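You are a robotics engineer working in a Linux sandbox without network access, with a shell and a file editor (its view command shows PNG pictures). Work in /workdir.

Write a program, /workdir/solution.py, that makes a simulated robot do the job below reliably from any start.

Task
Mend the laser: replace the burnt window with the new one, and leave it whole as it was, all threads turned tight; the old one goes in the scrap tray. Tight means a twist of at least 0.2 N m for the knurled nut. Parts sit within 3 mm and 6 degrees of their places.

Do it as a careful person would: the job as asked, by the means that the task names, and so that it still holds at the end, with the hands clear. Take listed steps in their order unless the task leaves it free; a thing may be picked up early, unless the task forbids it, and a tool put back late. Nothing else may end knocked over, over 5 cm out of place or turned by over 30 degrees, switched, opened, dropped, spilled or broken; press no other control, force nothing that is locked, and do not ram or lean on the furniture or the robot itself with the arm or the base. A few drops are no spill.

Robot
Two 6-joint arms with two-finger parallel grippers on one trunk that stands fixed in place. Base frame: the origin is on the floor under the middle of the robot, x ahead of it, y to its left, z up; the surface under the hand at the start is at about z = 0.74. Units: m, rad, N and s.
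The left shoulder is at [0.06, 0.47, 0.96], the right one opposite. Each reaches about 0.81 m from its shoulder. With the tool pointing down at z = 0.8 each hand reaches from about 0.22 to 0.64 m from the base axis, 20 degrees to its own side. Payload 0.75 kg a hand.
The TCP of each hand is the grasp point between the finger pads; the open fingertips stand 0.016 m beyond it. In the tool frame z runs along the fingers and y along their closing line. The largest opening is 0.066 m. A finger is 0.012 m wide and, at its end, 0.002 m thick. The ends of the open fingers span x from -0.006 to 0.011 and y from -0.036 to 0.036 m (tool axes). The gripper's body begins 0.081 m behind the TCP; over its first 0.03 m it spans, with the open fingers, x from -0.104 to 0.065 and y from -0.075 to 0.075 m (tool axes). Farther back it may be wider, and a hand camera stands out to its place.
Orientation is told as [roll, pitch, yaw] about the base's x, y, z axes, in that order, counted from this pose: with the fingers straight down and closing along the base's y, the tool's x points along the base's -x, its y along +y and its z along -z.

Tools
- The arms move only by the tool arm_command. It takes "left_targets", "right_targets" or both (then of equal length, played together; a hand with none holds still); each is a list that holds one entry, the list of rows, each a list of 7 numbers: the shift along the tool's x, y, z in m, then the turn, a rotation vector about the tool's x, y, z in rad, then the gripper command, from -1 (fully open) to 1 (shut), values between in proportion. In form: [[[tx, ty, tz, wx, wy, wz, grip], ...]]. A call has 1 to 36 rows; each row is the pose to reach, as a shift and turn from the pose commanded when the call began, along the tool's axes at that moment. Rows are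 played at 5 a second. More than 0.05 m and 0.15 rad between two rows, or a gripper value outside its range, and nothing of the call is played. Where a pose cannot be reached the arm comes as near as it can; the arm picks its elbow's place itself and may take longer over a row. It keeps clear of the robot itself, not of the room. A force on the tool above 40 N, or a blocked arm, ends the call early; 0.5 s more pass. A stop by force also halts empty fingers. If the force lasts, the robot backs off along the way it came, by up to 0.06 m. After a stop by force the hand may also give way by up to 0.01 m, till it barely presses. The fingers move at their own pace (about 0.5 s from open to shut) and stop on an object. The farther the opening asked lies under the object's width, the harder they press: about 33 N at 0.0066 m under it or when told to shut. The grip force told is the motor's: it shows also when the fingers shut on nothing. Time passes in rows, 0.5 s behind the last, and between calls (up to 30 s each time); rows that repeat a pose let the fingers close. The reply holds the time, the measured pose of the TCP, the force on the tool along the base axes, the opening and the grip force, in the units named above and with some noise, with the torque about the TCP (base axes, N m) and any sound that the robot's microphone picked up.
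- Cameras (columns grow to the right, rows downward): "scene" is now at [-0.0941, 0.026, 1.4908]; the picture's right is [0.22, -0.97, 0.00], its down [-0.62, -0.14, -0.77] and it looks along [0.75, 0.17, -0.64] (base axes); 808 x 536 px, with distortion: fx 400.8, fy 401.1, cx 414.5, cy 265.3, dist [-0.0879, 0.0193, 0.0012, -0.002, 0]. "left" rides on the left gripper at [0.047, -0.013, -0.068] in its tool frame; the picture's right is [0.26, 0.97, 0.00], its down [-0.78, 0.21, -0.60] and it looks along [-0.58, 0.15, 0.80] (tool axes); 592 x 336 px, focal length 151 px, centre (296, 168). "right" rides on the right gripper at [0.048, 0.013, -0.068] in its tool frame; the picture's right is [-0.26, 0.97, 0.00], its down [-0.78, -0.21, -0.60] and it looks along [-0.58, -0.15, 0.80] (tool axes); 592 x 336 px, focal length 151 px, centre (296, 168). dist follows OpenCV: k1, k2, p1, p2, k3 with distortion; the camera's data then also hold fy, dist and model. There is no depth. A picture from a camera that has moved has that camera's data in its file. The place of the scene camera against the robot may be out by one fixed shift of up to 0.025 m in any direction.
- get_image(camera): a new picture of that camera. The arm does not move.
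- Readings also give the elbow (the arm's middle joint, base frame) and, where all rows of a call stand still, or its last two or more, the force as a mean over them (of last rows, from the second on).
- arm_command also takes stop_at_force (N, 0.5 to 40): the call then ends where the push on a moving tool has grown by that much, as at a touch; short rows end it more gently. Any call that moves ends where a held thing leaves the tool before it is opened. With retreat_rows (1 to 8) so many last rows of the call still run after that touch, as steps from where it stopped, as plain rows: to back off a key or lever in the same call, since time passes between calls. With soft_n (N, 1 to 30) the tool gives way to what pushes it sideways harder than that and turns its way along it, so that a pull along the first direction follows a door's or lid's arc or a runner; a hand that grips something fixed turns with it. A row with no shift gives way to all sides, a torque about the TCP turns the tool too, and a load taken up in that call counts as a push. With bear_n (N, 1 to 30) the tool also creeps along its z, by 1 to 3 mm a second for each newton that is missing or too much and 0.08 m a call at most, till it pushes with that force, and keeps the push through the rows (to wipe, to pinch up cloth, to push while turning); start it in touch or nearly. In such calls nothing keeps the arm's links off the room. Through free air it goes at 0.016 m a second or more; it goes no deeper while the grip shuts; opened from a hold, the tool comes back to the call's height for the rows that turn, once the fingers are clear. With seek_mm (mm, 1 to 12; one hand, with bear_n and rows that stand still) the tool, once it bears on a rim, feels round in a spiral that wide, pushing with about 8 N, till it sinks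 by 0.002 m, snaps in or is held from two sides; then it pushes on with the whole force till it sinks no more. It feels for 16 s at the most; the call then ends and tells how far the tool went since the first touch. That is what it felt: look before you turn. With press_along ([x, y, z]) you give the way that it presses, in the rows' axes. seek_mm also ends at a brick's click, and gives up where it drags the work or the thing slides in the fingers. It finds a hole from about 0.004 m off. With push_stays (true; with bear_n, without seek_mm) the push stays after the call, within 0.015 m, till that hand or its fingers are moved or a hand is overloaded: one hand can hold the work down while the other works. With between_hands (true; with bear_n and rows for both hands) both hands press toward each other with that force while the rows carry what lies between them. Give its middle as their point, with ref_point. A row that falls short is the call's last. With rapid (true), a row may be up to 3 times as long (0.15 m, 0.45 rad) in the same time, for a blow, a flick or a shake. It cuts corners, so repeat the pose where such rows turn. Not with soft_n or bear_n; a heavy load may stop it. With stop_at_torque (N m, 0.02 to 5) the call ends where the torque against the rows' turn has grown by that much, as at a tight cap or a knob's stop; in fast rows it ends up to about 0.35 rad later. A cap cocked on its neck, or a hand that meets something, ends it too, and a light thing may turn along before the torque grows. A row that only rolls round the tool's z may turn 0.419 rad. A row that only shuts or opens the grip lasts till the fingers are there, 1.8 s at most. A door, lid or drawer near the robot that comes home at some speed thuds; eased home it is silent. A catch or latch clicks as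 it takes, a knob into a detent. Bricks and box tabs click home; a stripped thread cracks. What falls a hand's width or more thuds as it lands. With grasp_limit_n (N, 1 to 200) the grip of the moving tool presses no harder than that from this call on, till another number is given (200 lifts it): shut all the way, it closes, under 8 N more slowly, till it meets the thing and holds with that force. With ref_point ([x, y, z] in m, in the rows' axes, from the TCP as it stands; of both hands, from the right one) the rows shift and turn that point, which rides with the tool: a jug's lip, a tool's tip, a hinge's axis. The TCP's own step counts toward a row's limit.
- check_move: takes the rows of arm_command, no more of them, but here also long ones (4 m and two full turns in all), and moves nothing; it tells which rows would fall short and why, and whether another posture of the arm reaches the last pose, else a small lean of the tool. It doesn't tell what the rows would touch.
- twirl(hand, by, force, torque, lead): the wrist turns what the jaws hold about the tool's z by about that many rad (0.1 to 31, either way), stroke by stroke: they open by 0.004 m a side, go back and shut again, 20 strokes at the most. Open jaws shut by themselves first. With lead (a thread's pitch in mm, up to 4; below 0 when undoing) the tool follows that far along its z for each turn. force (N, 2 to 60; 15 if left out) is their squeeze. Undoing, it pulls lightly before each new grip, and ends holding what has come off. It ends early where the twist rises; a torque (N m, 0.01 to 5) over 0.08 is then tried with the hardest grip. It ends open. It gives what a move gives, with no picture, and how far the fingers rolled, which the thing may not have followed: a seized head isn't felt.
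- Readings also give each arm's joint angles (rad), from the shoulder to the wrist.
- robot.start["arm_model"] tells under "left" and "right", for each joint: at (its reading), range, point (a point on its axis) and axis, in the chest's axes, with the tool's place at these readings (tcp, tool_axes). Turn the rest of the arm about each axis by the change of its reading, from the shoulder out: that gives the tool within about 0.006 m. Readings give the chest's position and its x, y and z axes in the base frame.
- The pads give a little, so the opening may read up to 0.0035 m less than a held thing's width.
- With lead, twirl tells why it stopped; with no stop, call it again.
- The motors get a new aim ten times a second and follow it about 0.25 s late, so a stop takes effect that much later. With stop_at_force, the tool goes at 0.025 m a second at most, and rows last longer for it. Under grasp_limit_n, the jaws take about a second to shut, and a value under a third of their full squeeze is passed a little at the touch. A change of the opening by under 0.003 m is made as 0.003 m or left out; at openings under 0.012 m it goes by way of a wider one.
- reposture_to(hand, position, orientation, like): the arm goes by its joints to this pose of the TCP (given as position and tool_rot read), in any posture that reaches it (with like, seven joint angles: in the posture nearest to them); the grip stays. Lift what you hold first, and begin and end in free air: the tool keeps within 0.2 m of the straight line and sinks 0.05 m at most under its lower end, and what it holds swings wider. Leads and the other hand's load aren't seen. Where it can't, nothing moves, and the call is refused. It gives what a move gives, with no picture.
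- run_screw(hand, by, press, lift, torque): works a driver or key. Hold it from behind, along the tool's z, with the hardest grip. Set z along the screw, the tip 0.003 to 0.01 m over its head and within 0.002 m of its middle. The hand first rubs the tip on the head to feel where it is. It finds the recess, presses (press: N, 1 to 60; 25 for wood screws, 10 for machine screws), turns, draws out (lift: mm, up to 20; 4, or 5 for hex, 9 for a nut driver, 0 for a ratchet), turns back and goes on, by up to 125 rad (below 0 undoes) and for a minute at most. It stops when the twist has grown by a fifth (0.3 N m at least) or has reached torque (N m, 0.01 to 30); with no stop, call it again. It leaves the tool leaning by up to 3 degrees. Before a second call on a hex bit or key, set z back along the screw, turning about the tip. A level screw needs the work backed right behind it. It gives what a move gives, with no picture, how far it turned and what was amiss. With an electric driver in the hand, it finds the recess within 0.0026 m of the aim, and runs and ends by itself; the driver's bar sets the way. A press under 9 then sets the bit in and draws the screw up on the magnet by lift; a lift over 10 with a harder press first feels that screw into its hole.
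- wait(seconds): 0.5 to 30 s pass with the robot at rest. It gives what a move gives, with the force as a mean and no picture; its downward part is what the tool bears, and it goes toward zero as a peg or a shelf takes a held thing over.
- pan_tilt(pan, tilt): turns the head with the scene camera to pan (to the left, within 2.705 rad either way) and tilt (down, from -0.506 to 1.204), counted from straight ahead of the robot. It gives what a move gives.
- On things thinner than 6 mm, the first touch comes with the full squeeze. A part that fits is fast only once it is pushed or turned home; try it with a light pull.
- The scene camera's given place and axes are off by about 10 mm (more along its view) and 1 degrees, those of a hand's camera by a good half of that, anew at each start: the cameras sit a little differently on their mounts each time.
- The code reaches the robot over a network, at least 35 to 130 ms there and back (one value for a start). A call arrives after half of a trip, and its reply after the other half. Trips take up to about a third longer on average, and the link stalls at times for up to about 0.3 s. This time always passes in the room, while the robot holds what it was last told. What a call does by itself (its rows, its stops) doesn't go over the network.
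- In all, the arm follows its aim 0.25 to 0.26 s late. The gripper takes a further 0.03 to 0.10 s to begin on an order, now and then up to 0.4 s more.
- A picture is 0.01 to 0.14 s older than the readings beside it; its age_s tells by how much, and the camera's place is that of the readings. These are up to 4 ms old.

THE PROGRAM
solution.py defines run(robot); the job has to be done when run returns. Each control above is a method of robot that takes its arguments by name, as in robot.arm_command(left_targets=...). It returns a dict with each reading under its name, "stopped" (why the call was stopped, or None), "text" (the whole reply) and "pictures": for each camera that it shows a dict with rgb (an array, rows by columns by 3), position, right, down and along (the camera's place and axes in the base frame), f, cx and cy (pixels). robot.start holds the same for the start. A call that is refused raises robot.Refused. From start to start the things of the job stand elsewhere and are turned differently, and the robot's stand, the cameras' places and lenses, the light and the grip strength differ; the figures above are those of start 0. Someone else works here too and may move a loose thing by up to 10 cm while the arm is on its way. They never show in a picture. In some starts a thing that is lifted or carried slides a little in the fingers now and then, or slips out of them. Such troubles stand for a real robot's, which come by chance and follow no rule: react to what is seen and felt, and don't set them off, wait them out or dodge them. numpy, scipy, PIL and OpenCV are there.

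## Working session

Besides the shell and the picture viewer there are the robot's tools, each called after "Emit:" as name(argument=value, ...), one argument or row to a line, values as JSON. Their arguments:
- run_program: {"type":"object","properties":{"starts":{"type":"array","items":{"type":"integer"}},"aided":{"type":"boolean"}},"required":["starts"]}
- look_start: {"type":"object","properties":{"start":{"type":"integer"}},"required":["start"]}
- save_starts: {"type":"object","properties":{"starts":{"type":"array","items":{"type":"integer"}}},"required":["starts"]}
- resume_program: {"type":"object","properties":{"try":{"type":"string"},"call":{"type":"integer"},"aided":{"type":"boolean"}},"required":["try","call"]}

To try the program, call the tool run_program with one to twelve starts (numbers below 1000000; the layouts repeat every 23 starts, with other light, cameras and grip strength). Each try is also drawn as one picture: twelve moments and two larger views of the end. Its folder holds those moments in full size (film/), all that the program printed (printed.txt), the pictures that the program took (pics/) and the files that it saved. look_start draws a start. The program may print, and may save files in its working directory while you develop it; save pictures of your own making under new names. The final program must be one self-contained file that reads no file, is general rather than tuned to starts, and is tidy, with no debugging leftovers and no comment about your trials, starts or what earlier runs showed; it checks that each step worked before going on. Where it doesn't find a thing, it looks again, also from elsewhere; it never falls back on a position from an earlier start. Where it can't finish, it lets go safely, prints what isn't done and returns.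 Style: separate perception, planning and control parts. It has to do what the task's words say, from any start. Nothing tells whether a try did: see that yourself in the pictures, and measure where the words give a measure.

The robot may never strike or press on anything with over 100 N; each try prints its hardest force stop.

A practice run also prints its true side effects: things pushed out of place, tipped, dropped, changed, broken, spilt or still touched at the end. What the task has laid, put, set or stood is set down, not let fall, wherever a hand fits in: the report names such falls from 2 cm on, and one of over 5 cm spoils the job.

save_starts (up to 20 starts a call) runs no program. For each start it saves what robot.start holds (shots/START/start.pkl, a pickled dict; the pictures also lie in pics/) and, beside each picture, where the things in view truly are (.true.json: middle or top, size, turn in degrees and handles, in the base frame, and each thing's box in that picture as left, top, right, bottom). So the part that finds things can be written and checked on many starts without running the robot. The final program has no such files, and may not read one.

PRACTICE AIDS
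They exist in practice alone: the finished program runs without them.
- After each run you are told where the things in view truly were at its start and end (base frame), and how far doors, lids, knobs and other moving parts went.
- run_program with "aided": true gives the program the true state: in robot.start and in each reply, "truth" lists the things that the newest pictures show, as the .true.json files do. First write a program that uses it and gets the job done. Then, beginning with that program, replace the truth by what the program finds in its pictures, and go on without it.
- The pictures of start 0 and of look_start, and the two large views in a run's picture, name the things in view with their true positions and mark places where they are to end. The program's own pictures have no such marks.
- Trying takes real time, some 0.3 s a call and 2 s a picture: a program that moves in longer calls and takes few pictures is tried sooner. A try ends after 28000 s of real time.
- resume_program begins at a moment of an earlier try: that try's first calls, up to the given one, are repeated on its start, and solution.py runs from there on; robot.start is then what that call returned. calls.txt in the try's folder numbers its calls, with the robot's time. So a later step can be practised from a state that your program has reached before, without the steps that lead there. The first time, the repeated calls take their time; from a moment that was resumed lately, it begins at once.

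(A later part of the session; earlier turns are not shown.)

```bash
cd /workdir; cat dev/src/g_hand.py
```

```text
# ======================================================================
# Control: what a hand does with the parts
# ======================================================================

class Hand:
    """An arm with its camera; load is the part in its fingers, hold that part's pose in the tool frame."""

    HEADROOM = 28 * MM
    STROKE = 3.1
    STROKE_OPENING = 38 * MM
    TIGHT, TIGHT_ENOUGH = 0.43, 0.3

    def __init__(self, robot, side, bench):
        self.arm, self.bench = Arm(robot, side), bench
        self.eye, self.sign = Eye(robot, self.arm), self.arm.chain.sign
        self.load, self.hold = None, np.eye(4)

    # ---- getting about

    def _go(self, goal, pace=0.01, **limits):
        self.arm.glide(goal, pace)
        return self.arm.settle(goal, **limits)

    def _aloft(self, T):
        """The pose, raised so that the hand and its load clear everything on the table."""
        lowest = (T @ self.hold)[2, 3] if self.load else T[2, 3] - FINGERTIP[2] - 8 * MM
        return shifted(T, UP * max(self.bench.top + self.HEADROOM - lowest, 0))

    def rise(self):
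        start = shifted(self.arm.aimed, UP * (self.arm.tool[2, 3] - self.arm.aimed[2, 3]))
        way = self._aloft(start)[2, 3] - start[2, 3]
        if way > 0.045:
            self.arm.glide(shifted(start, UP * 0.025), 0.008)
        if way > 0.008:
            self.arm.glide(shifted(start, UP * way), 0.02)

    def travel(self, goal):
        """Goes up, over and down to a pose."""
        if apart(self.arm.tool, goal) > 0.02 or np.linalg.norm(gap(self.arm.tool, goal)[1]) > 0.3:
            self.rise()
            self.arm.glide(self._aloft(goal))
        if abs(self.arm.aimed[2, 3] - goal[2, 3]) > MM or apart(self.arm.aimed, goal) > MM:
            self.arm.glide(goal, 0.02)

    def rest(self):
        """Goes aside, out of the other arm's way and of the scene camera's sight."""
        place = (0.29, self.sign * 0.42, 1.05)
        goal = pose(place, self.arm.aimed[:3, :3]) if self.load else hand_pose(place, 0)
        if apart(self.arm.tool, goal) > 0.03:
            self.travel(goal)

    # ---- looking

    def calibrate(self):
        self.arm.open_to(FULL_OPENING)
        for x, y, yaw in ((0.32, 0.25, 0), (0.33, 0.38, 0), (0.3, 0.2, 0.8), (0.3, 0.3, -0.8)):
            self.travel(hand_pose((x, self.sign * y, TABLE_Z + 0.12), self.sign * yaw, (0, 0.25, 0)))
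            if self.eye.calibrate():
                return
        raise Trouble("a hand's camera does not show its fingers")

    def lookout(self, T, swing=0.0):
        """A pose from which the camera has a free sight of the place of T."""
        away = (T[:3, 3] - self.arm.chain.shoulder)[:2]
        place = self.arm.chain.shoulder[:2] + unit(away) * np.clip(np.linalg.norm(away), 0.3, 0.59)
        return hand_pose((*place, TABLE_Z + 0.215), np.arctan2(away[1], away[0]) + self.sign * np.pi / 2 + swing)

    def get_bearings(self):
        """Learns how the readings differ from the truth, from two sightings of the laser that agree."""
        arm, nozzle, beliefs = self.arm, self.bench.nozzle, []
        for swing in (0, 0.6, -0.6, 1.1, -1.1, 0.3):
            self.travel(self.lookout(self.bench.laser, self.sign * swing))
            view = self.eye.view()
            for seen in Overview(view).search(NOZZLE, nozzle.seat[2, 3], 1):
                if apart(seen, nozzle.pose) < 0.07:
                    shift = pose(nozzle.pose[:3, 3] - seen[:3, 3])
                    arm.believe(shift @ arm.tool)
                    view.correct(shift)
            if self.eye.sight(view, self.bench.laser_things(), 0.05, 0.009, tries=10):
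                belief = pose(arm.offset, arm.twist)
                misses = (gap(belief, other) for other in beliefs)
                if any(np.linalg.norm(shift) < 6 * MM and np.linalg.norm(spin) < 2 * DEG for shift, spin in misses):
                    return
                beliefs.append(belief)
        raise Trouble("a hand's camera does not find the laser")

    def _check_hold(self, view):
        """Measures how the load sits in the fingers."""
        kind, tool = self.load.kind, self.arm.tool
        if abs(self.arm.opening - kind.width) > 4 * MM:
            raise Slipped("it is not in the fingers")
        doubt = np.array([0.012, 0.002, 0.001, 0.5 * MM, 2 * MM, 3 * MM] if kind is NUT else
                         [0.06, 0.015, 0.015, MM, 3 * MM, 3 * MM])
        for widening in (1, 3):
            seen = fit_thing(view, kind.shape, tool @ self.hold, doubt * widening, 4 * widening)
            if seen is not None:
                self.hold = inverse(tool) @ seen
                view.screens.append((kind.shape, seen))
                return view
        raise Trouble("it does not show between the fingers")

    def _sight(self, angle=0.012, distance=2.5 * MM, without=None):
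        """Corrects the hand's pose by the laser, and measures the hold on its load."""
        view = self._check_hold(self.eye.view()) if self.load else self.eye.view()
        things = self.bench.laser_things(self.load, without)
        if not any(self.eye.sight(view, things, angle * widening, distance * widening, 3 * widening) for widening in (1, 2)):
            raise Trouble("the laser does not show under the hand")
        return view

    def _find(self, part, distance, angle):
        """Measures the pose of a part near where it was last seen."""
        view = self.eye.view()
        if self.load:
            self._check_hold(view)
        view.screens += self.bench.laser_things(part)
        doubt = [0.01, 0.01, 0.001] if part.kind is NUT else [0.01, 0.01, angle] if part.kind is TRAY else [0.04, 0.04, angle]
        seen = fit_thing(view, part.kind.shape, part.pose, doubt + [distance, distance, 3 * MM], 8)
        if seen is None or not (part.kind is TRAY or Overview(view).shows(part.kind, seen)):
            raise Trouble(f"the {part.name} is not where it was")
        part.pose = seen

    def sees_seated(self, part):
        """Whether a part sits in its place on the laser, or a nut at least on its stud."""
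        seat = self.bench.seat(part)
        guess = shifted(seat, UP * 3 * MM * (part.kind is NUT))
        self.travel(self._aloft(self._over(part)))
        view = self.eye.view()
        view.screens += [(part.kind.shape, guess)]
        self.eye.sight(view, self.bench.laser_things(part), 0.012, 3 * MM)
        view.screens.pop()
        seen = fit_thing(view, part.kind.shape, guess, [0.02, 0.02, 0.005, MM, MM, 4 * MM])
        return (seen is not None and Overview(view).shows(part.kind, seen) and apart(seen, seat) < 4 * MM
                and abs(seen[2, 3] - guess[2, 3]) < (7 if part.kind is NUT else 4) * MM and tilt_of(seen) < 5 * DEG)

    def _over(self, part):
        """The tool's pose on a part in its seat."""
        if part.kind is NUT:
            return stroke_pose(self.arm, self.bench.seat(part)[:3, 3], -1)
        return self.bench.seat(part) @ plate_grip(part.kind, self.sign)

    # ---- gripping and letting go

    def _grip(self, part, goal):
        """Shuts the fingers on a part, at the right height and on nothing else."""
        arm = self.arm
        for _ in range(3):
            self._go(goal, 0.005, height=MM)
            if abs(arm.tool[2, 3] - goal[2, 3]) < 2 * MM and apart(arm.tool, goal) < 4 * MM:
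                arm.open_to(0)
                if abs(arm.opening - part.kind.width) < 2.5 * MM and abs(arm.tool[2, 3] - goal[2, 3]) < 2.3 * MM:
                    self.load, self.hold = part, squared(inverse(arm.tool) @ part.pose)
                    arm.bear(part.kind.mass)
                    return
                too_wide = arm.opening > part.kind.width + 2.5 * MM
                arm.open_to(opening_for(part.kind))
                goal = shifted(goal, UP * 1.5 * MM * too_wide)
            arm.glide(shifted(goal, UP * 0.012), 0.005)
        raise Trouble(f"the fingers do not get a hold of the {part.name}")

    def let_go(self, opening=FULL_OPENING):
        self.load = None
        self.arm.open_to(opening)
        self.arm.bear(0)

    def holds(self):
        return self.load is not None and abs(self.arm.opening - self.load.kind.width) < 4 * MM

    def _carrying(self, P):
        """The tool's pose that puts the load at P."""
        return P @ inverse(self.hold)

    def _touch_down(self, goal):
        """Sinks past a pose until the load is stopped; tells how far over it that is."""
        for depth in np.arange(3, 16, 3) * MM:
            self.arm.glide(shifted(goal, -UP * depth), 0.003, BLOCKED)
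            above = self.arm.tool[2, 3] - goal[2, 3]
            if above + depth > (3.5 if depth > 4 * MM else 7) * MM:
                break
        return above

    # ---- on the table

    def pick(self, part, grip):
        self.arm.open_to(opening_for(part.kind))
        self.travel(shifted(part.pose @ grip, UP * 0.08))
        expected = part.pose
        self._find(part, 10 * MM, 0.08)
        if apart(part.pose, expected) > 0.015 and not self.bench.hand_fits(self.arm, part, part.pose, grip):
            raise Trouble(f"the {part.name} has been moved")
        self._go(shifted(part.pose @ grip, UP * 0.03), near=3 * MM, height=4 * MM)
        self._find(part, 3 * MM, 0.02)
        self._grip(part, part.pose @ grip)
        self.arm.glide(shifted(self.arm.tool, UP * 0.02), 0.005)
        self._check_hold(self.eye.view())
        part.pose = None

    def lay(self, spot):
        """Sets the load down at a pose, lets go and sees that it stays there."""
        part, arm = self.load, self.arm
        self.travel(shifted(self._carrying(spot), UP * 0.03))
        self._check_hold(self.eye.view())
        self._go(shifted(self._carrying(spot), UP * 0.01), near=3 * MM, height=4 * MM)
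        if self._touch_down(self._carrying(spot)) > 8 * MM:
            raise Trouble(f"something lies under the {part.name}")
        part.pose, goal = pose((*(arm.tool @ self.hold)[:2, 3], spot[2, 3]), spot[:3, :3]), self._carrying(spot)
        self.let_go(opening_for(part.kind) - 5 * MM)
        arm.glide(shifted(goal, UP * 0.045), 0.008)
        self._find(part, 5 * MM, 0.04)

    def lay_in_tray(self):
        tray, grip = self.bench.tray, inverse(self.hold)

        def spot():
            middle = level_pose((*tray.pose[:2, 3], TABLE_Z + TRAY_FLOOR), yaw_of(tray.pose))
            for P in sorted((middle, middle @ HALF_TURN), key=lambda P: self.arm.chain.stretch(P @ grip)):
                if self.arm.reaches(P @ grip, stretch=0.6):
                    return P
            raise Trouble("the scrap tray is out of reach")
        self.travel(shifted(self._carrying(spot()), UP * 0.055))
        self._find(tray, 8 * MM, 0.05)
        self.lay(spot())

    # ---- plates on the studs

    def lift_off(self, part):
        """Takes a plate off the studs."""
        arm, goal = self.arm, self._over(part)
        arm.open_to(FULL_OPENING)
        self.travel(self._aloft(goal))
        self._sight(0.025, 5 * MM)
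        self._go(shifted(goal, UP * 0.022), near=2 * MM, height=3 * MM)
        if not Overview(self._sight()).shows(part.kind, part.pose):
            raise Trouble(f"the {part.name} is not on the laser")
        self._grip(part, goal)
        self._check_hold(self.eye.view())
        self.slide_off()

    def slide_off(self):
        """Draws the held plate straight up until it is clear of the studs."""
        part, arm = self.load, self.arm
        P = arm.tool @ self.hold
        seat = self.bench.seat_for(part, inverse(self.hold), arm)
        clear, height, steps = TABLE_Z + STUD_TOP + 8 * MM, P[2, 3], 0
        while P[2, 3] < clear:
            height, steps = min(height + 0.01, P[2, 3] + 0.016), steps + 1
            if steps > 12:
                raise Trouble(f"the {part.name} sticks on the studs")
            arm.glide(self._carrying(shifted(seat, UP * (height - seat[2, 3]))), 0.003, GUIDED)
            P = arm.tool @ self.hold
            if P[2, 3] >= clear:
                self._check_hold(self.eye.view())
                P = arm.tool @ self.hold
        part.seated, part.pose = False, None

    def _line_up(self, goal_at):
        """Brings the load just over the studs; goal_at gives the tool's pose for a height of its underside."""
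        self.travel(self._aloft(goal_at(STUD_TOP + 0.03)))
        self._go(goal_at(STUD_TOP + 0.03), near=4 * MM, height=5 * MM)
        if self.load.kind is NUT:
            self._sight_stud(self._sight(0.02, 4 * MM), self.load)
        else:
            self._check_hold(self.eye.view())
        self._go(goal_at(STUD_TOP + 0.012), 0.005, near=2 * MM, height=3 * MM)
        self._sight(0.015, 3 * MM)
        self._go(goal_at(STUD_TOP + 0.006), 0.005, near=1.2 * MM, height=2.5 * MM)
        self._sight(0.008, 1.2 * MM)

    def _landings(self, goal_at):
        """Yields the aims for setting the load on the studs' tips: their middle, then round that.

        Before each one the load hangs just over the tips. Where it has come
        down beside its aim, the next aim allows for that.
        """
        arm, name = self.arm, self.load.name
        around, drift = ring_marks((0, 0, 0), 1.3 * MM, 6)[0], np.zeros(3)
        for aside in (*np.zeros((3, 3)), *around[::2], *around[1::2]):
            def aim_at(height, by=aside - drift):
                return shifted(goal_at(height), by)
            self._go(aim_at(STUD_TOP + 3.5 * MM), 0.003, near=0.7 * MM, height=2 * MM)
            yield aim_at
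            drift = drift + 0.5 * (gap(goal_at(STUD_TOP) @ self.hold, arm.tool @ self.hold)[0] - aside) * (1, 1, 0)
            arm.glide(aim_at(STUD_TOP + 5 * MM), 0.004, BLOCKED)
        raise Trouble(f"the {name} does not go onto the studs")

    def put_on(self):
        """Threads the held plate onto the studs and lowers it into its seat."""
        part, arm = self.load, self.arm
        seat = self.bench.seat_for(part, inverse(self.hold), arm)

        def goal_at(height):
            return self._carrying(shifted(seat, UP * (height - part.seat[2, 3])))
        self._line_up(goal_at)
        for aim_at in self._landings(goal_at):
            arm.glide(aim_at(STUD_TOP - 4 * MM), 0.002, GUIDED)
            if arm.tool[2, 3] > aim_at(STUD_TOP - 4.5 * MM)[2, 3]:
                arm.glide(aim_at(STUD_TOP - 9 * MM), 0.003, BLOCKED)
            self._sight(0.008, 1.2 * MM)
            P = arm.tool @ self.hold
            if P[2, 3] < TABLE_Z + STUD_TOP - 3.5 * MM and tilt_of(P) < 4 * DEG:
                break
        for height in np.arange(P[2, 3] - TABLE_Z - 8 * MM, part.seat[2, 3] + 2 * MM, -8 * MM):
            arm.glide(goal_at(height), 0.003, GUIDED)
            if arm.tool[2, 3] > goal_at(height)[2, 3] + 9 * MM:
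                raise Trouble(f"the {part.name} sticks on the studs")
        self._check_hold(self.eye.view())
        goal = goal_at(part.seat[2, 3])
        if self._touch_down(goal) > 4 * MM:
            raise Trouble(f"the {part.name} does not go down to its seat")
        part.seated, part.pose = True, seat
        self.let_go()
        arm.glide(shifted(goal, UP * 0.025), 0.008)
        if not self.sees_seated(part):
            raise Trouble(f"the {part.name} does not sit right")

    # ---- nuts on the studs

    def _on_nut(self, nut, way):
        """The tool's pose for a stroke on a nut, which rises half a millimetre with each half turn."""
        return stroke_pose(self.arm, self.bench.seat(nut)[:3, 3] + UP * min(nut.half_turns, 10) * 0.5 * MM, way)

    def _come_over(self, nut, way):
        self.arm.open_to(50 * MM)
        self.travel(self._aloft(self._on_nut(nut, way)))
        self._sight(0.02, 4 * MM)
        self._go(shifted(self._on_nut(nut, way), UP * 0.025), near=2 * MM, height=3 * MM)
        self._sight()
        self._go(self._on_nut(nut, way), 0.006)

    def _bite(self, nut, way):
        """Shuts the fingers on a nut for the next stroke."""
        self.arm.settle(self._on_nut(nut, way), 1.5 * MM, 2.2 * MM, rounds=5)
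        self.arm.open_to(0)
        if abs(self.arm.opening - NUT.width) > 3 * MM:
            raise Trouble(f"the fingers miss the {nut.name}")

    def _comes_free(self):
        """Pulls lightly on the gripped nut; tells whether it follows."""
        arm = self.arm
        start = shifted(arm.aimed, UP * (arm.tool[2, 3] - arm.aimed[2, 3]))
        arm.glide(shifted(start, UP * 7 * MM), 0.004, BLOCKED, 0)
        if arm.tool[2, 3] - start[2, 3] > 1.8 * MM:
            return True
        arm.glide(start, 0.005, BLOCKED, 0)
        return False

    def unscrew(self, nut):
        arm = self.arm
        self._come_over(nut, -1)
        for _ in range(24):
            self._bite(nut, -1)
            arm.spin(-self.STROKE)
            nut.half_turns += 1
            if nut.half_turns > 8 and self._comes_free():
                pads = (arm.tool @ inverse(FROM_PADS))[:3, 3]
                self.load, self.hold = nut, squared(inverse(arm.tool) @ pose(pads - UP * NUT_PADS))
                arm.glide(shifted(arm.aimed, UP * 0.03), 0.004, GUIDED)
                self._check_hold(self.eye.view())
                nut.seated, nut.pose = False, None
                return
            arm.open_to(self.STROKE_OPENING)
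            arm.spin(self.STROKE)
        raise Trouble(f"the {nut.name} does not come off")

    def _sight_stud(self, view, nut):
        """Sets the aim right by the stud itself, for the plates lie on the studs with some play."""
        seat, plates = self.bench.seat(nut), self.bench.plates
        view.screens += [(plate.kind.shape, plate.pose) for plate in plates]
        seen = fit_thing(view, STUD_END, seat, [1e-4] * 3 + [1.2 * MM, 1.2 * MM, 0.1 * MM])
        if seen is not None:
            shift = pose(seat[:3, 3] - seen[:3, 3])
            self.arm.believe(shift @ self.arm.tool)
            for plate in plates:
                plate.pose = shift @ plate.pose

    def start_nut(self):
        """Sets the held nut on its stud and gives it the first half turn."""
        nut, arm = self.load, self.arm
        stud = self.bench.seat(nut)[:3, 3] - UP * nut.seat[2, 3]

        def goal_at(height):
            T = stroke_pose(arm, stud + UP * height, 1)
            return shifted(T, stud + UP * height - (T @ self.hold)[:3, 3])
        self._line_up(goal_at)
        for aim_at in self._landings(goal_at):
            arm.glide(aim_at(STUD_TOP - 3 * MM), 0.0015, BLOCKED, 0.04)
            self._touch_down(aim_at(THREAD_START))
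            self._sight(0.008, 1.5 * MM)
            P = arm.tool @ self.hold
            if P[2, 3] < TABLE_Z + THREAD_START + 2.5 * MM and apart(P, self.bench.seat(nut)) < 3.5 * MM:
                break
        arm.spin(self.STROKE, 0.2)
        nut.seated, nut.pose, nut.half_turns = True, self.bench.seat(nut), 12
        self.let_go(self.STROKE_OPENING)
        arm.spin(-self.STROKE)

    def _twist_home(self):
        """Turns a nut that has met resistance on in small steps; tells whether it got tight."""
        twists = [0.0]
        while len(twists) < 20 and twists[-1] < self.TIGHT:
            self.arm.spin(0.05)
            twists.append(self.arm.twisting)
            if len(twists) > 6 and twists[-1] < twists[-6] + 0.04:
                break
        return twists[-1] > self.TIGHT_ENOUGH

    def tighten(self, nut):
        arm = self.arm
        if apart(arm.tool, nut.pose) > 8 * MM or arm.tool[2, 3] > self._on_nut(nut, 1)[2, 3] + 0.01:
            self._come_over(nut, 1)
        for _ in range(24):
            self._bite(nut, 1)
            start = arm.aim[ROLL]
            tight = not arm.spin(self.STROKE, 0.2, stop_at_torque=0.15) and self._twist_home()
            nut.half_turns = 0 if tight else max(nut.half_turns - 1, 0)
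            arm.open_to(50 * MM if tight else self.STROKE_OPENING)
            if tight:
                return self._check_nut(nut)
            arm.spin(-abs(arm.aim[ROLL] - start))
        raise Trouble(f"the {nut.name} does not get tight")

    def _check_nut(self, nut):
        """Sees that a tight nut is right down on the nozzle."""
        self.arm.glide(shifted(self.arm.aimed, UP * 0.025), 0.008)
        view = self._sight(without=nut)
        seen = fit_thing(view, NUT.shape, nut.pose, [0.01, 0.01, 0.001, 0.7 * MM, 0.7 * MM, 3 * MM])
        if seen is None or seen[2, 3] > nut.pose[2, 3] + 3.5 * MM:
            raise Trouble(f"the {nut.name} is not down on the nozzle")
```

```bash
cd /workdir; cat dev/dbg.py dev/dbg2.py dev/mk.sh dev/tr.sh dev/ed.py dev/rl.py dev/t_plan.py
```

```text
import pickle, time
np.set_printoptions(precision=1, suppress=True, linewidth=220)
LOGF = open('log.txt', 'w')
def log(*a):
    LOGF.write(' '.join(str(x) for x in a)+'\n'); LOGF.flush()
PICS = []
class Spy:
    def __init__(s, robot):
        s._r = robot; s.start = robot.start; s.Refused = robot.Refused; s.n = 0; s.last = robot.start; s.truth = robot.start.get('truth')
    def __getattr__(s, name):
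        f = getattr(s._r, name)
        def call(**k):
            s.n += 1
            try: r = f(**k)
            except Exception as e:
                log(f'#{s.n} {name} REFUSED', e); raise
            if r.get('truth'): s.truth = r['truth']
            if name == 'get_image':
                log(f'#{s.n} image', k['camera'])
                PICS.append(dict(n=s.n, cam=k['camera'], pic={a: b for a, b in r['pictures'][k['camera']].items() if a != 'rgb'}, read={a: b for a, b in s.last.items() if a not in ('pictures', 'text', 'truth')}, truth=r.get('truth')))
                pickle.dump(PICS, open('pics.pkl', 'wb'))
                return r
            if 'left_position' not in r:
                log(f'#{s.n} {name}', r['text'][:300]); return r
            s.last = r
            side = k.get('hand') or ('right' if 'right_targets' in k else 'left')
            o = {a: b for a, b in k.items() if not a.endswith('targets') and a != 'hand'}
            rows = k.get(side + '_targets')
            mv = '' if not rows else f'{len(rows[0])}r {np.array(rows[0][-1][:3])*1000} g{rows[0][-1][6]:.2f}'
            extra = [l for l in r['text'].split('\n') if l and not l.startswith(('time_s', 'left_', 'right_', 'chest', 'head', 'left joints', 'right joints', 'stopped', 'stops so far'))]
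            g = lambda n: np.array(r[f'{side}_{n}'])
            log(f"#{s.n} t{r['time_s']:.0f} {name[:3]} {side[0]} {mv} {o or ''} p{g('position')*1000} r{np.degrees(g('tool_rot'))} F{g('wrist_force')} T{(g('wrist_torque')*100).round()} w{g('width')*1000:.1f} gf{g('gripper_force')}", r['stopped'] or '', extra or '')
            return r
        return call

def _wrap(cls, name, show):
    f = getattr(cls, name)
    def g(self, *a, **k):
        n = SPY[0].n
        try: r = f(self, *a, **k)
        except Trouble as e:
            if not getattr(e, 'told', 0): e.told = 1; log(f'!! TROUBLE in {name}: {e}')
            raise
        s = show(self, r, SPY[0].n-n, *a, **k)
        if s: log(s)
        return r
    setattr(cls, name, g)
SPY = []
def _tr(part=None):
    return [(t['name'][:4], (np.array(t['centre'])*1000).round().tolist(), t['yaw'], t['tilt']) for t in SPY[0].truth or [] if 'centre' in t and (part is None or t['name'].split()[-1] == part.name.split()[-1])]
_P = lambda T: None if T is None else f'{T[:3,3]*1000} {turn_of(T[:3,:3])/DEG}'
_wrap(Fit, '__init__', lambda s, r, n, *a, **k: f'   fit {s.score:.2f} {s.count} ' + (f'{s.change[:3]/DEG} {s.change[3:]*1000}' if s.count else ''))
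_wrap(Eye, 'sight', lambda s, r, n, *a, **k: f'  sight {r} twist {turn_of(s.arm.twist)/DEG} offset {s.arm.offset*1000}')
_wrap(Arm, 'settle', lambda s, r, n, g, *a, **k: f'  settle {r} {n} {gap(s.tool, g)[0]*1000} {gap(s.tool, g)[1]/DEG} st {s.chain.stretch(s.reading):.3f}')
_wrap(Hand, '_check_hold', lambda s, r, n, *a: f'  held {_P(s.arm.tool @ s.hold)} in {s.hold[:3,3]*1000} {_tr(s.load)}')
_wrap(Hand, '_sight', lambda s, r, n, *a, **k: s.load and f'  toseat {gap(s.bench.seat(s.load), s.arm.tool @ s.hold)[0]*1000} tilt {tilt_of(s.arm.tool @ s.hold)/DEG:.1f}')
_wrap(Hand, '_find', lambda s, r, n, p, *a: f'  found {_P(p.pose)} {_tr(p)}')
_wrap(Hand, '_touch_down', lambda s, r, n, *a: f'  touch {r*1000:.1f} {n}')
_wrap(Hand, '_comes_free', lambda s, r, n, *a: f'  free {r} {n}')
_wrap(Hand, '_twist_home', lambda s, r, n, *a: f'  twist {r} {n} {s.arm.twisting:.2f}')
_wrap(Hand, '_grip', lambda s, r, n, p, g: f'  grip {s.arm.opening*1000:.1f} {gap(s.arm.tool, g)[0]*1000} {n}')
_wrap(Hand, 'sees_seated', lambda s, r, n, *a: f'  seated {r}')
_wrap(Job, 'search', lambda s, r, n, p: f'= search {p.name} {_P(p.pose)} {_tr(p)}')
for _n in 'calibrate get_bearings pick lay lay_in_tray lift_off put_on unscrew start_nut tighten'.split():
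    _wrap(Hand, _n, lambda s, r, n, *a, _n=_n: f'= {_n} {s.arm.side} done in {n}')
FITS = []
_NAMES = {id(v): k for k, v in dict(BODY=BODY, NUT=NUT.shape, NOZZLE=NOZZLE.shape, BLOCK=BLOCK.shape, WINDOW=WINDOW.shape, TRAY=TRAY.shape, STUD_END=STUD_END).items()}
def _raw(things): return [(_NAMES.get(id(sh)) or [(s.corners, s.planes) for s in sh if hasattr(s, 'planes')], T) for sh, T in things]
def _keep(s, r, n, *a, **k):
    if s.things:
        FITS.append(dict(n=SPY[0].n, camera=s.view.camera, screens=_raw(s.view.screens), things=_raw(s.things), pivot=s.pivot, doubt=s.doubt, tries=a[4] if len(a) > 4 else 4, score=s.score, motion=s.motion))
        pickle.dump(FITS, open('fits.pkl', 'wb'))
_wrap(Fit, '__init__', _keep)
def _dump(job):
    b = job.bench
    state = dict(steps=len(job.steps), laser=b.laser, bare=np.packbits(b.bare), error=job.scout.error, parts=[(p.pose, p.seated, p.half_turns) for p in b.parts],
                 hands=[(h.eye.mount, {k: getattr(h.arm, k) for k in 'twist offset order aim sag play grip mass'.split()}) for h in job.hands])
    import zlib, base64
    open(f'state{len(job.steps):02d}_{SPY[0].n}.py', 'w').write('STATE=' + repr(base64.b64encode(zlib.compress(pickle.dumps(state)))) + '\n')
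def _restore(job):
    import zlib, base64
    s = pickle.loads(zlib.decompress(base64.b64decode(STATE))); b = job.bench
    b.laser = s['laser']; b.bare = np.unpackbits(s['bare'])[:190*420].reshape(190, 420).astype(bool); job.scout.error = s['error']
    for p, v in zip(b.parts, s['parts']): p.pose, p.seated, p.half_turns = v
    for h, (m, d) in zip(job.hands, s['hands']): h.eye.mount = m; h.arm.__dict__.update(d)
    job.steps[:] = job.steps[-s['steps']:]
_persist = Job.persist
def _p2(job, step, part):
    h = job.hands[0]; h.arm._play([h.arm.order], [h.arm.grip])
    _dump(job); log(f'== STEP {job.steps[0][0]} t={SPY[0].last["time_s"]:.0f} real={time.time()-T0:.0f}')
    return _persist(job, step, part)
Job.persist = _p2
T0 = time.time()
if 'STATE' in globals(): Job.prepare = _restore
_print = print
def print(*a): log('PRINT', *a); _print(*a)
def run(robot):
    SPY.append(Spy(robot))
    Job(SPY[0]).run()
    log(f'== END real={time.time()-T0:.0f}')
#!/bin/bash
# usage: mk.sh [extra files...]  -> solution.py
cd /workdir; cat dev/src/*.py "$@" > solution.py; python3 -m py_compile solution.py
#!/bin/bash
# tr.sh run k before [after]: log lines around the k-th TROUBLE
f=/workdir/runs/$1/log.txt; n=$(grep -n "TROUBLE" $f | sed -n "$2p" | cut -d: -f1)
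sed -n "$((n-$3)),$((n+${4:-0}))p" $f | grep -v "^PRINT" | sed -E 's/ +/ /g; s/\[ /[/g; s/ T\[[^]]*\]//; s/ gf[0-9.]+//' | cut -c1-${W:-210}
def sub(f, a, b):
    p='/workdir/dev/src/'+f; s=open(p).read(); assert s.count(a)==1,(f,s.count(a),a); open(p,'w').write(s.replace(a,b))
"""offline replay helpers: exec with the current model"""
import glob, pickle, zlib, base64, json, os
from PIL import Image, ImageDraw
src = ''.join(open(f).read() for f in sorted(glob.glob('/workdir/dev/src/*.py')))
exec(src)
np.set_printoptions(precision=2, suppress=True, linewidth=200)
def load(run):
    P = pickle.load(open(f'/workdir/runs/{run}/pics.pkl', 'rb'))
    files = [f for f in sorted(glob.glob(f'/workdir/runs/{run}/pics/*.png'), key=lambda f: int(os.path.basename(f).split('_')[0])) if not os.path.basename(f).startswith('000')]
    files = files[len(files)-len(P):] if len(files) > len(P) else files
    for p, f in zip(P, files): p['file'] = f
    return P
def pic(p):
    return dict(p['pic'], rgb=np.array(Image.open(p['file']).convert('RGB')))
def state(run, n):
    fs = sorted(glob.glob(f'/workdir/runs/{run}/state*.py'), key=lambda f: int(f.split('_')[-1][:-3]))
    f = [f for f in fs if int(f.split('_')[-1][:-3]) >= n] or fs[-1:]
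    d = {}; exec(open(f[0]).read(), d)
    return pickle.loads(zlib.decompress(base64.b64decode(d['STATE'])))
def reading(p):
    s = p['cam']
    return pose(p['read'][s+'_position'], Rotation.from_euler('xyz', p['read'][s+'_tool_rot']).as_matrix() @ TOOL_DOWN)
def draw(view, things, out=None, crop=None, scale=4, more=()):
    im = Image.fromarray(view.rgb); im = im.resize((im.width*scale, im.height*scale), Image.BICUBIC); d = ImageDraw.Draw(im)
    for th, col in [(things, (0, 255, 0))] + [(m, (255, 0, 0)) for m in more]:
        for x, y in (view.project(view.marks(th)[0]) + 0.5) * scale: d.ellipse((x-1, y-1, x+1, y+1), fill=col)
    if crop == 'auto':
        at = view.project(view.marks(things)[0]); c = (at.min(0)+at.max(0))/2; h = max((at.max(0)-at.min(0)).max()/2+12, 40)
        crop = (*(c-h), *(c+h)); im = im.crop([int(v*scale) for v in crop]).resize((400, 400), Image.BICUBIC)
    elif crop: im = im.crop([v*scale for v in crop])
    if out: im.save(out)
    return im
def sheet(ims, out, cols=4):
    w = max(i.width for i in ims); h = max(i.height for i in ims)
    W = Image.new('RGB', (w*cols, h*((len(ims)+cols-1)//cols)))
    for k, i in enumerate(ims): W.paste(i, (w*(k % cols), h*(k//cols)))
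    W.save(out)
def unraw(things):
    out = []
    for sh, T in things:
        if isinstance(sh, str): sh = getattr(globals()[sh], 'shape', globals()[sh])
        else:
            hs = []
            for c, pl in sh:
                h = Hull.__new__(Hull); h.corners, h.planes = c, pl; hs.append(h)
            sh = hs
        out.append((sh, T))
    return out
def fits(run):
    P = {p['n']: p for p in load(run)}
    F = pickle.load(open(f'/workdir/runs/{run}/fits.pkl', 'rb'))
    for f in F: f['p'] = P[max(n for n in P if n <= f['n'])]; f['name'] = f['things'][0][0]
    return F
def fview(f): return View(pic(f['p']), f['camera'], unraw(f['screens']))
def fthings(f, motion=None): return [(s, (f['motion'] if motion is None else motion) @ T) for s, T in unraw(f['things'])]
def refit(f): return Fit(fview(f), unraw(f['things']), f['pivot'], f['doubt'], f['tries'])
def show(fs, out='/tmp/a.png', cols=4):
    ims = []
    for f in fs:
        im = draw(fview(f), fthings(f), crop='auto'); ImageDraw.Draw(im).text((3, 3), f"{f['n']} {f['name']} {f['score']:.2f}", fill=(255, 255, 0)); ims.append(im)
    sheet(ims, out, cols)
import sys; sys.path.insert(0,'/workdir')
from solution import *
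import pickle, time
np.set_printoptions(precision=0, suppress=True, linewidth=200)
class R:
    def __init__(s,L):
        s.start=pickle.load(open(f'/workdir/shots/{L}/start.pkl','rb')); s.d=pickle.load(open(f'/workdir/surv/{L}.pkl','rb'))
    def get_image(s,camera): return dict(pictures=dict(scene=s.d['pic']))
    def pan_tilt(s,**k): pass
rng=np.random.default_rng(int(sys.argv[1]) if len(sys.argv)>1 else 0)
D=lambda T: f'{T[:2,3]*1000}{yaw_of(T)/DEG:.0f}'
for L in (map(int,sys.argv[2].split(",")) if len(sys.argv)>2 else range(23)):
    t=time.time(); r=R(L); j=Job(r); b=j.bench
    tr={t['name']:t for t in r.d['truth'] if 'centre' in t}
    b.place_laser(j.scout.find_laser(b.laser_things(), b.nozzle.seat))
    sh=pose((*(np.array(tr['copper nozzle']['centre'][:2])-b.laser[:2,3]),0)); b.place_laser(sh@b.laser); j.scout.error=sh@j.scout.error
    for h in j.hands: h.arm.twist=turn(rng.normal(size=3)*2.3*DEG); h.rest=lambda: None
    j.views=lambda: iter([j.survey()])
    s=f'{L}'
    for p in (b.tray,b.new):
        j.search(p); s+=f' e{(p.pose[:2,3]-tr[p.name]["centre"][:2])*1000}' if p.name in tr else ''
    def lay(h):
        def f(spot): h.load.pose=spot; h.load=None
        return f
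    for h in j.hands: h.lay=lay(h)
    try:
        def pick(h):
            def f(p,g):
                global s
                h.load=p; h.hold=inverse(g); s+=f' | {h.arm.side[0]} {D(p.pose)} lean{(g[:3,:3].T@-UP)[:2]*100} al{g[1,3]*1000:.0f}'; p.pose=None
            return f
        for h in j.hands: h.pick=pick(h)
        j.lay_ready(b.new); j.survey(); s+=' >'
        for p in (*b.nuts,b.nozzle,b.block):
            h=j.fitter(p); h.load=p; h.hold=inverse(nut_grip(0) if p.kind is NUT else plate_grip(p.kind,h.sign)); p.seated=False; p.pose=None
            j.park(h); s+=f' {h.arm.side[0]}{D(p.pose)}'
        b.burnt.seated=False; b.burnt.pose=b.tray.pose
        j.fetch(b.new)
    except Trouble as e: s+=f' TROUBLE {e}'
    print(s, f'{time.time()-t:.0f}s')
```

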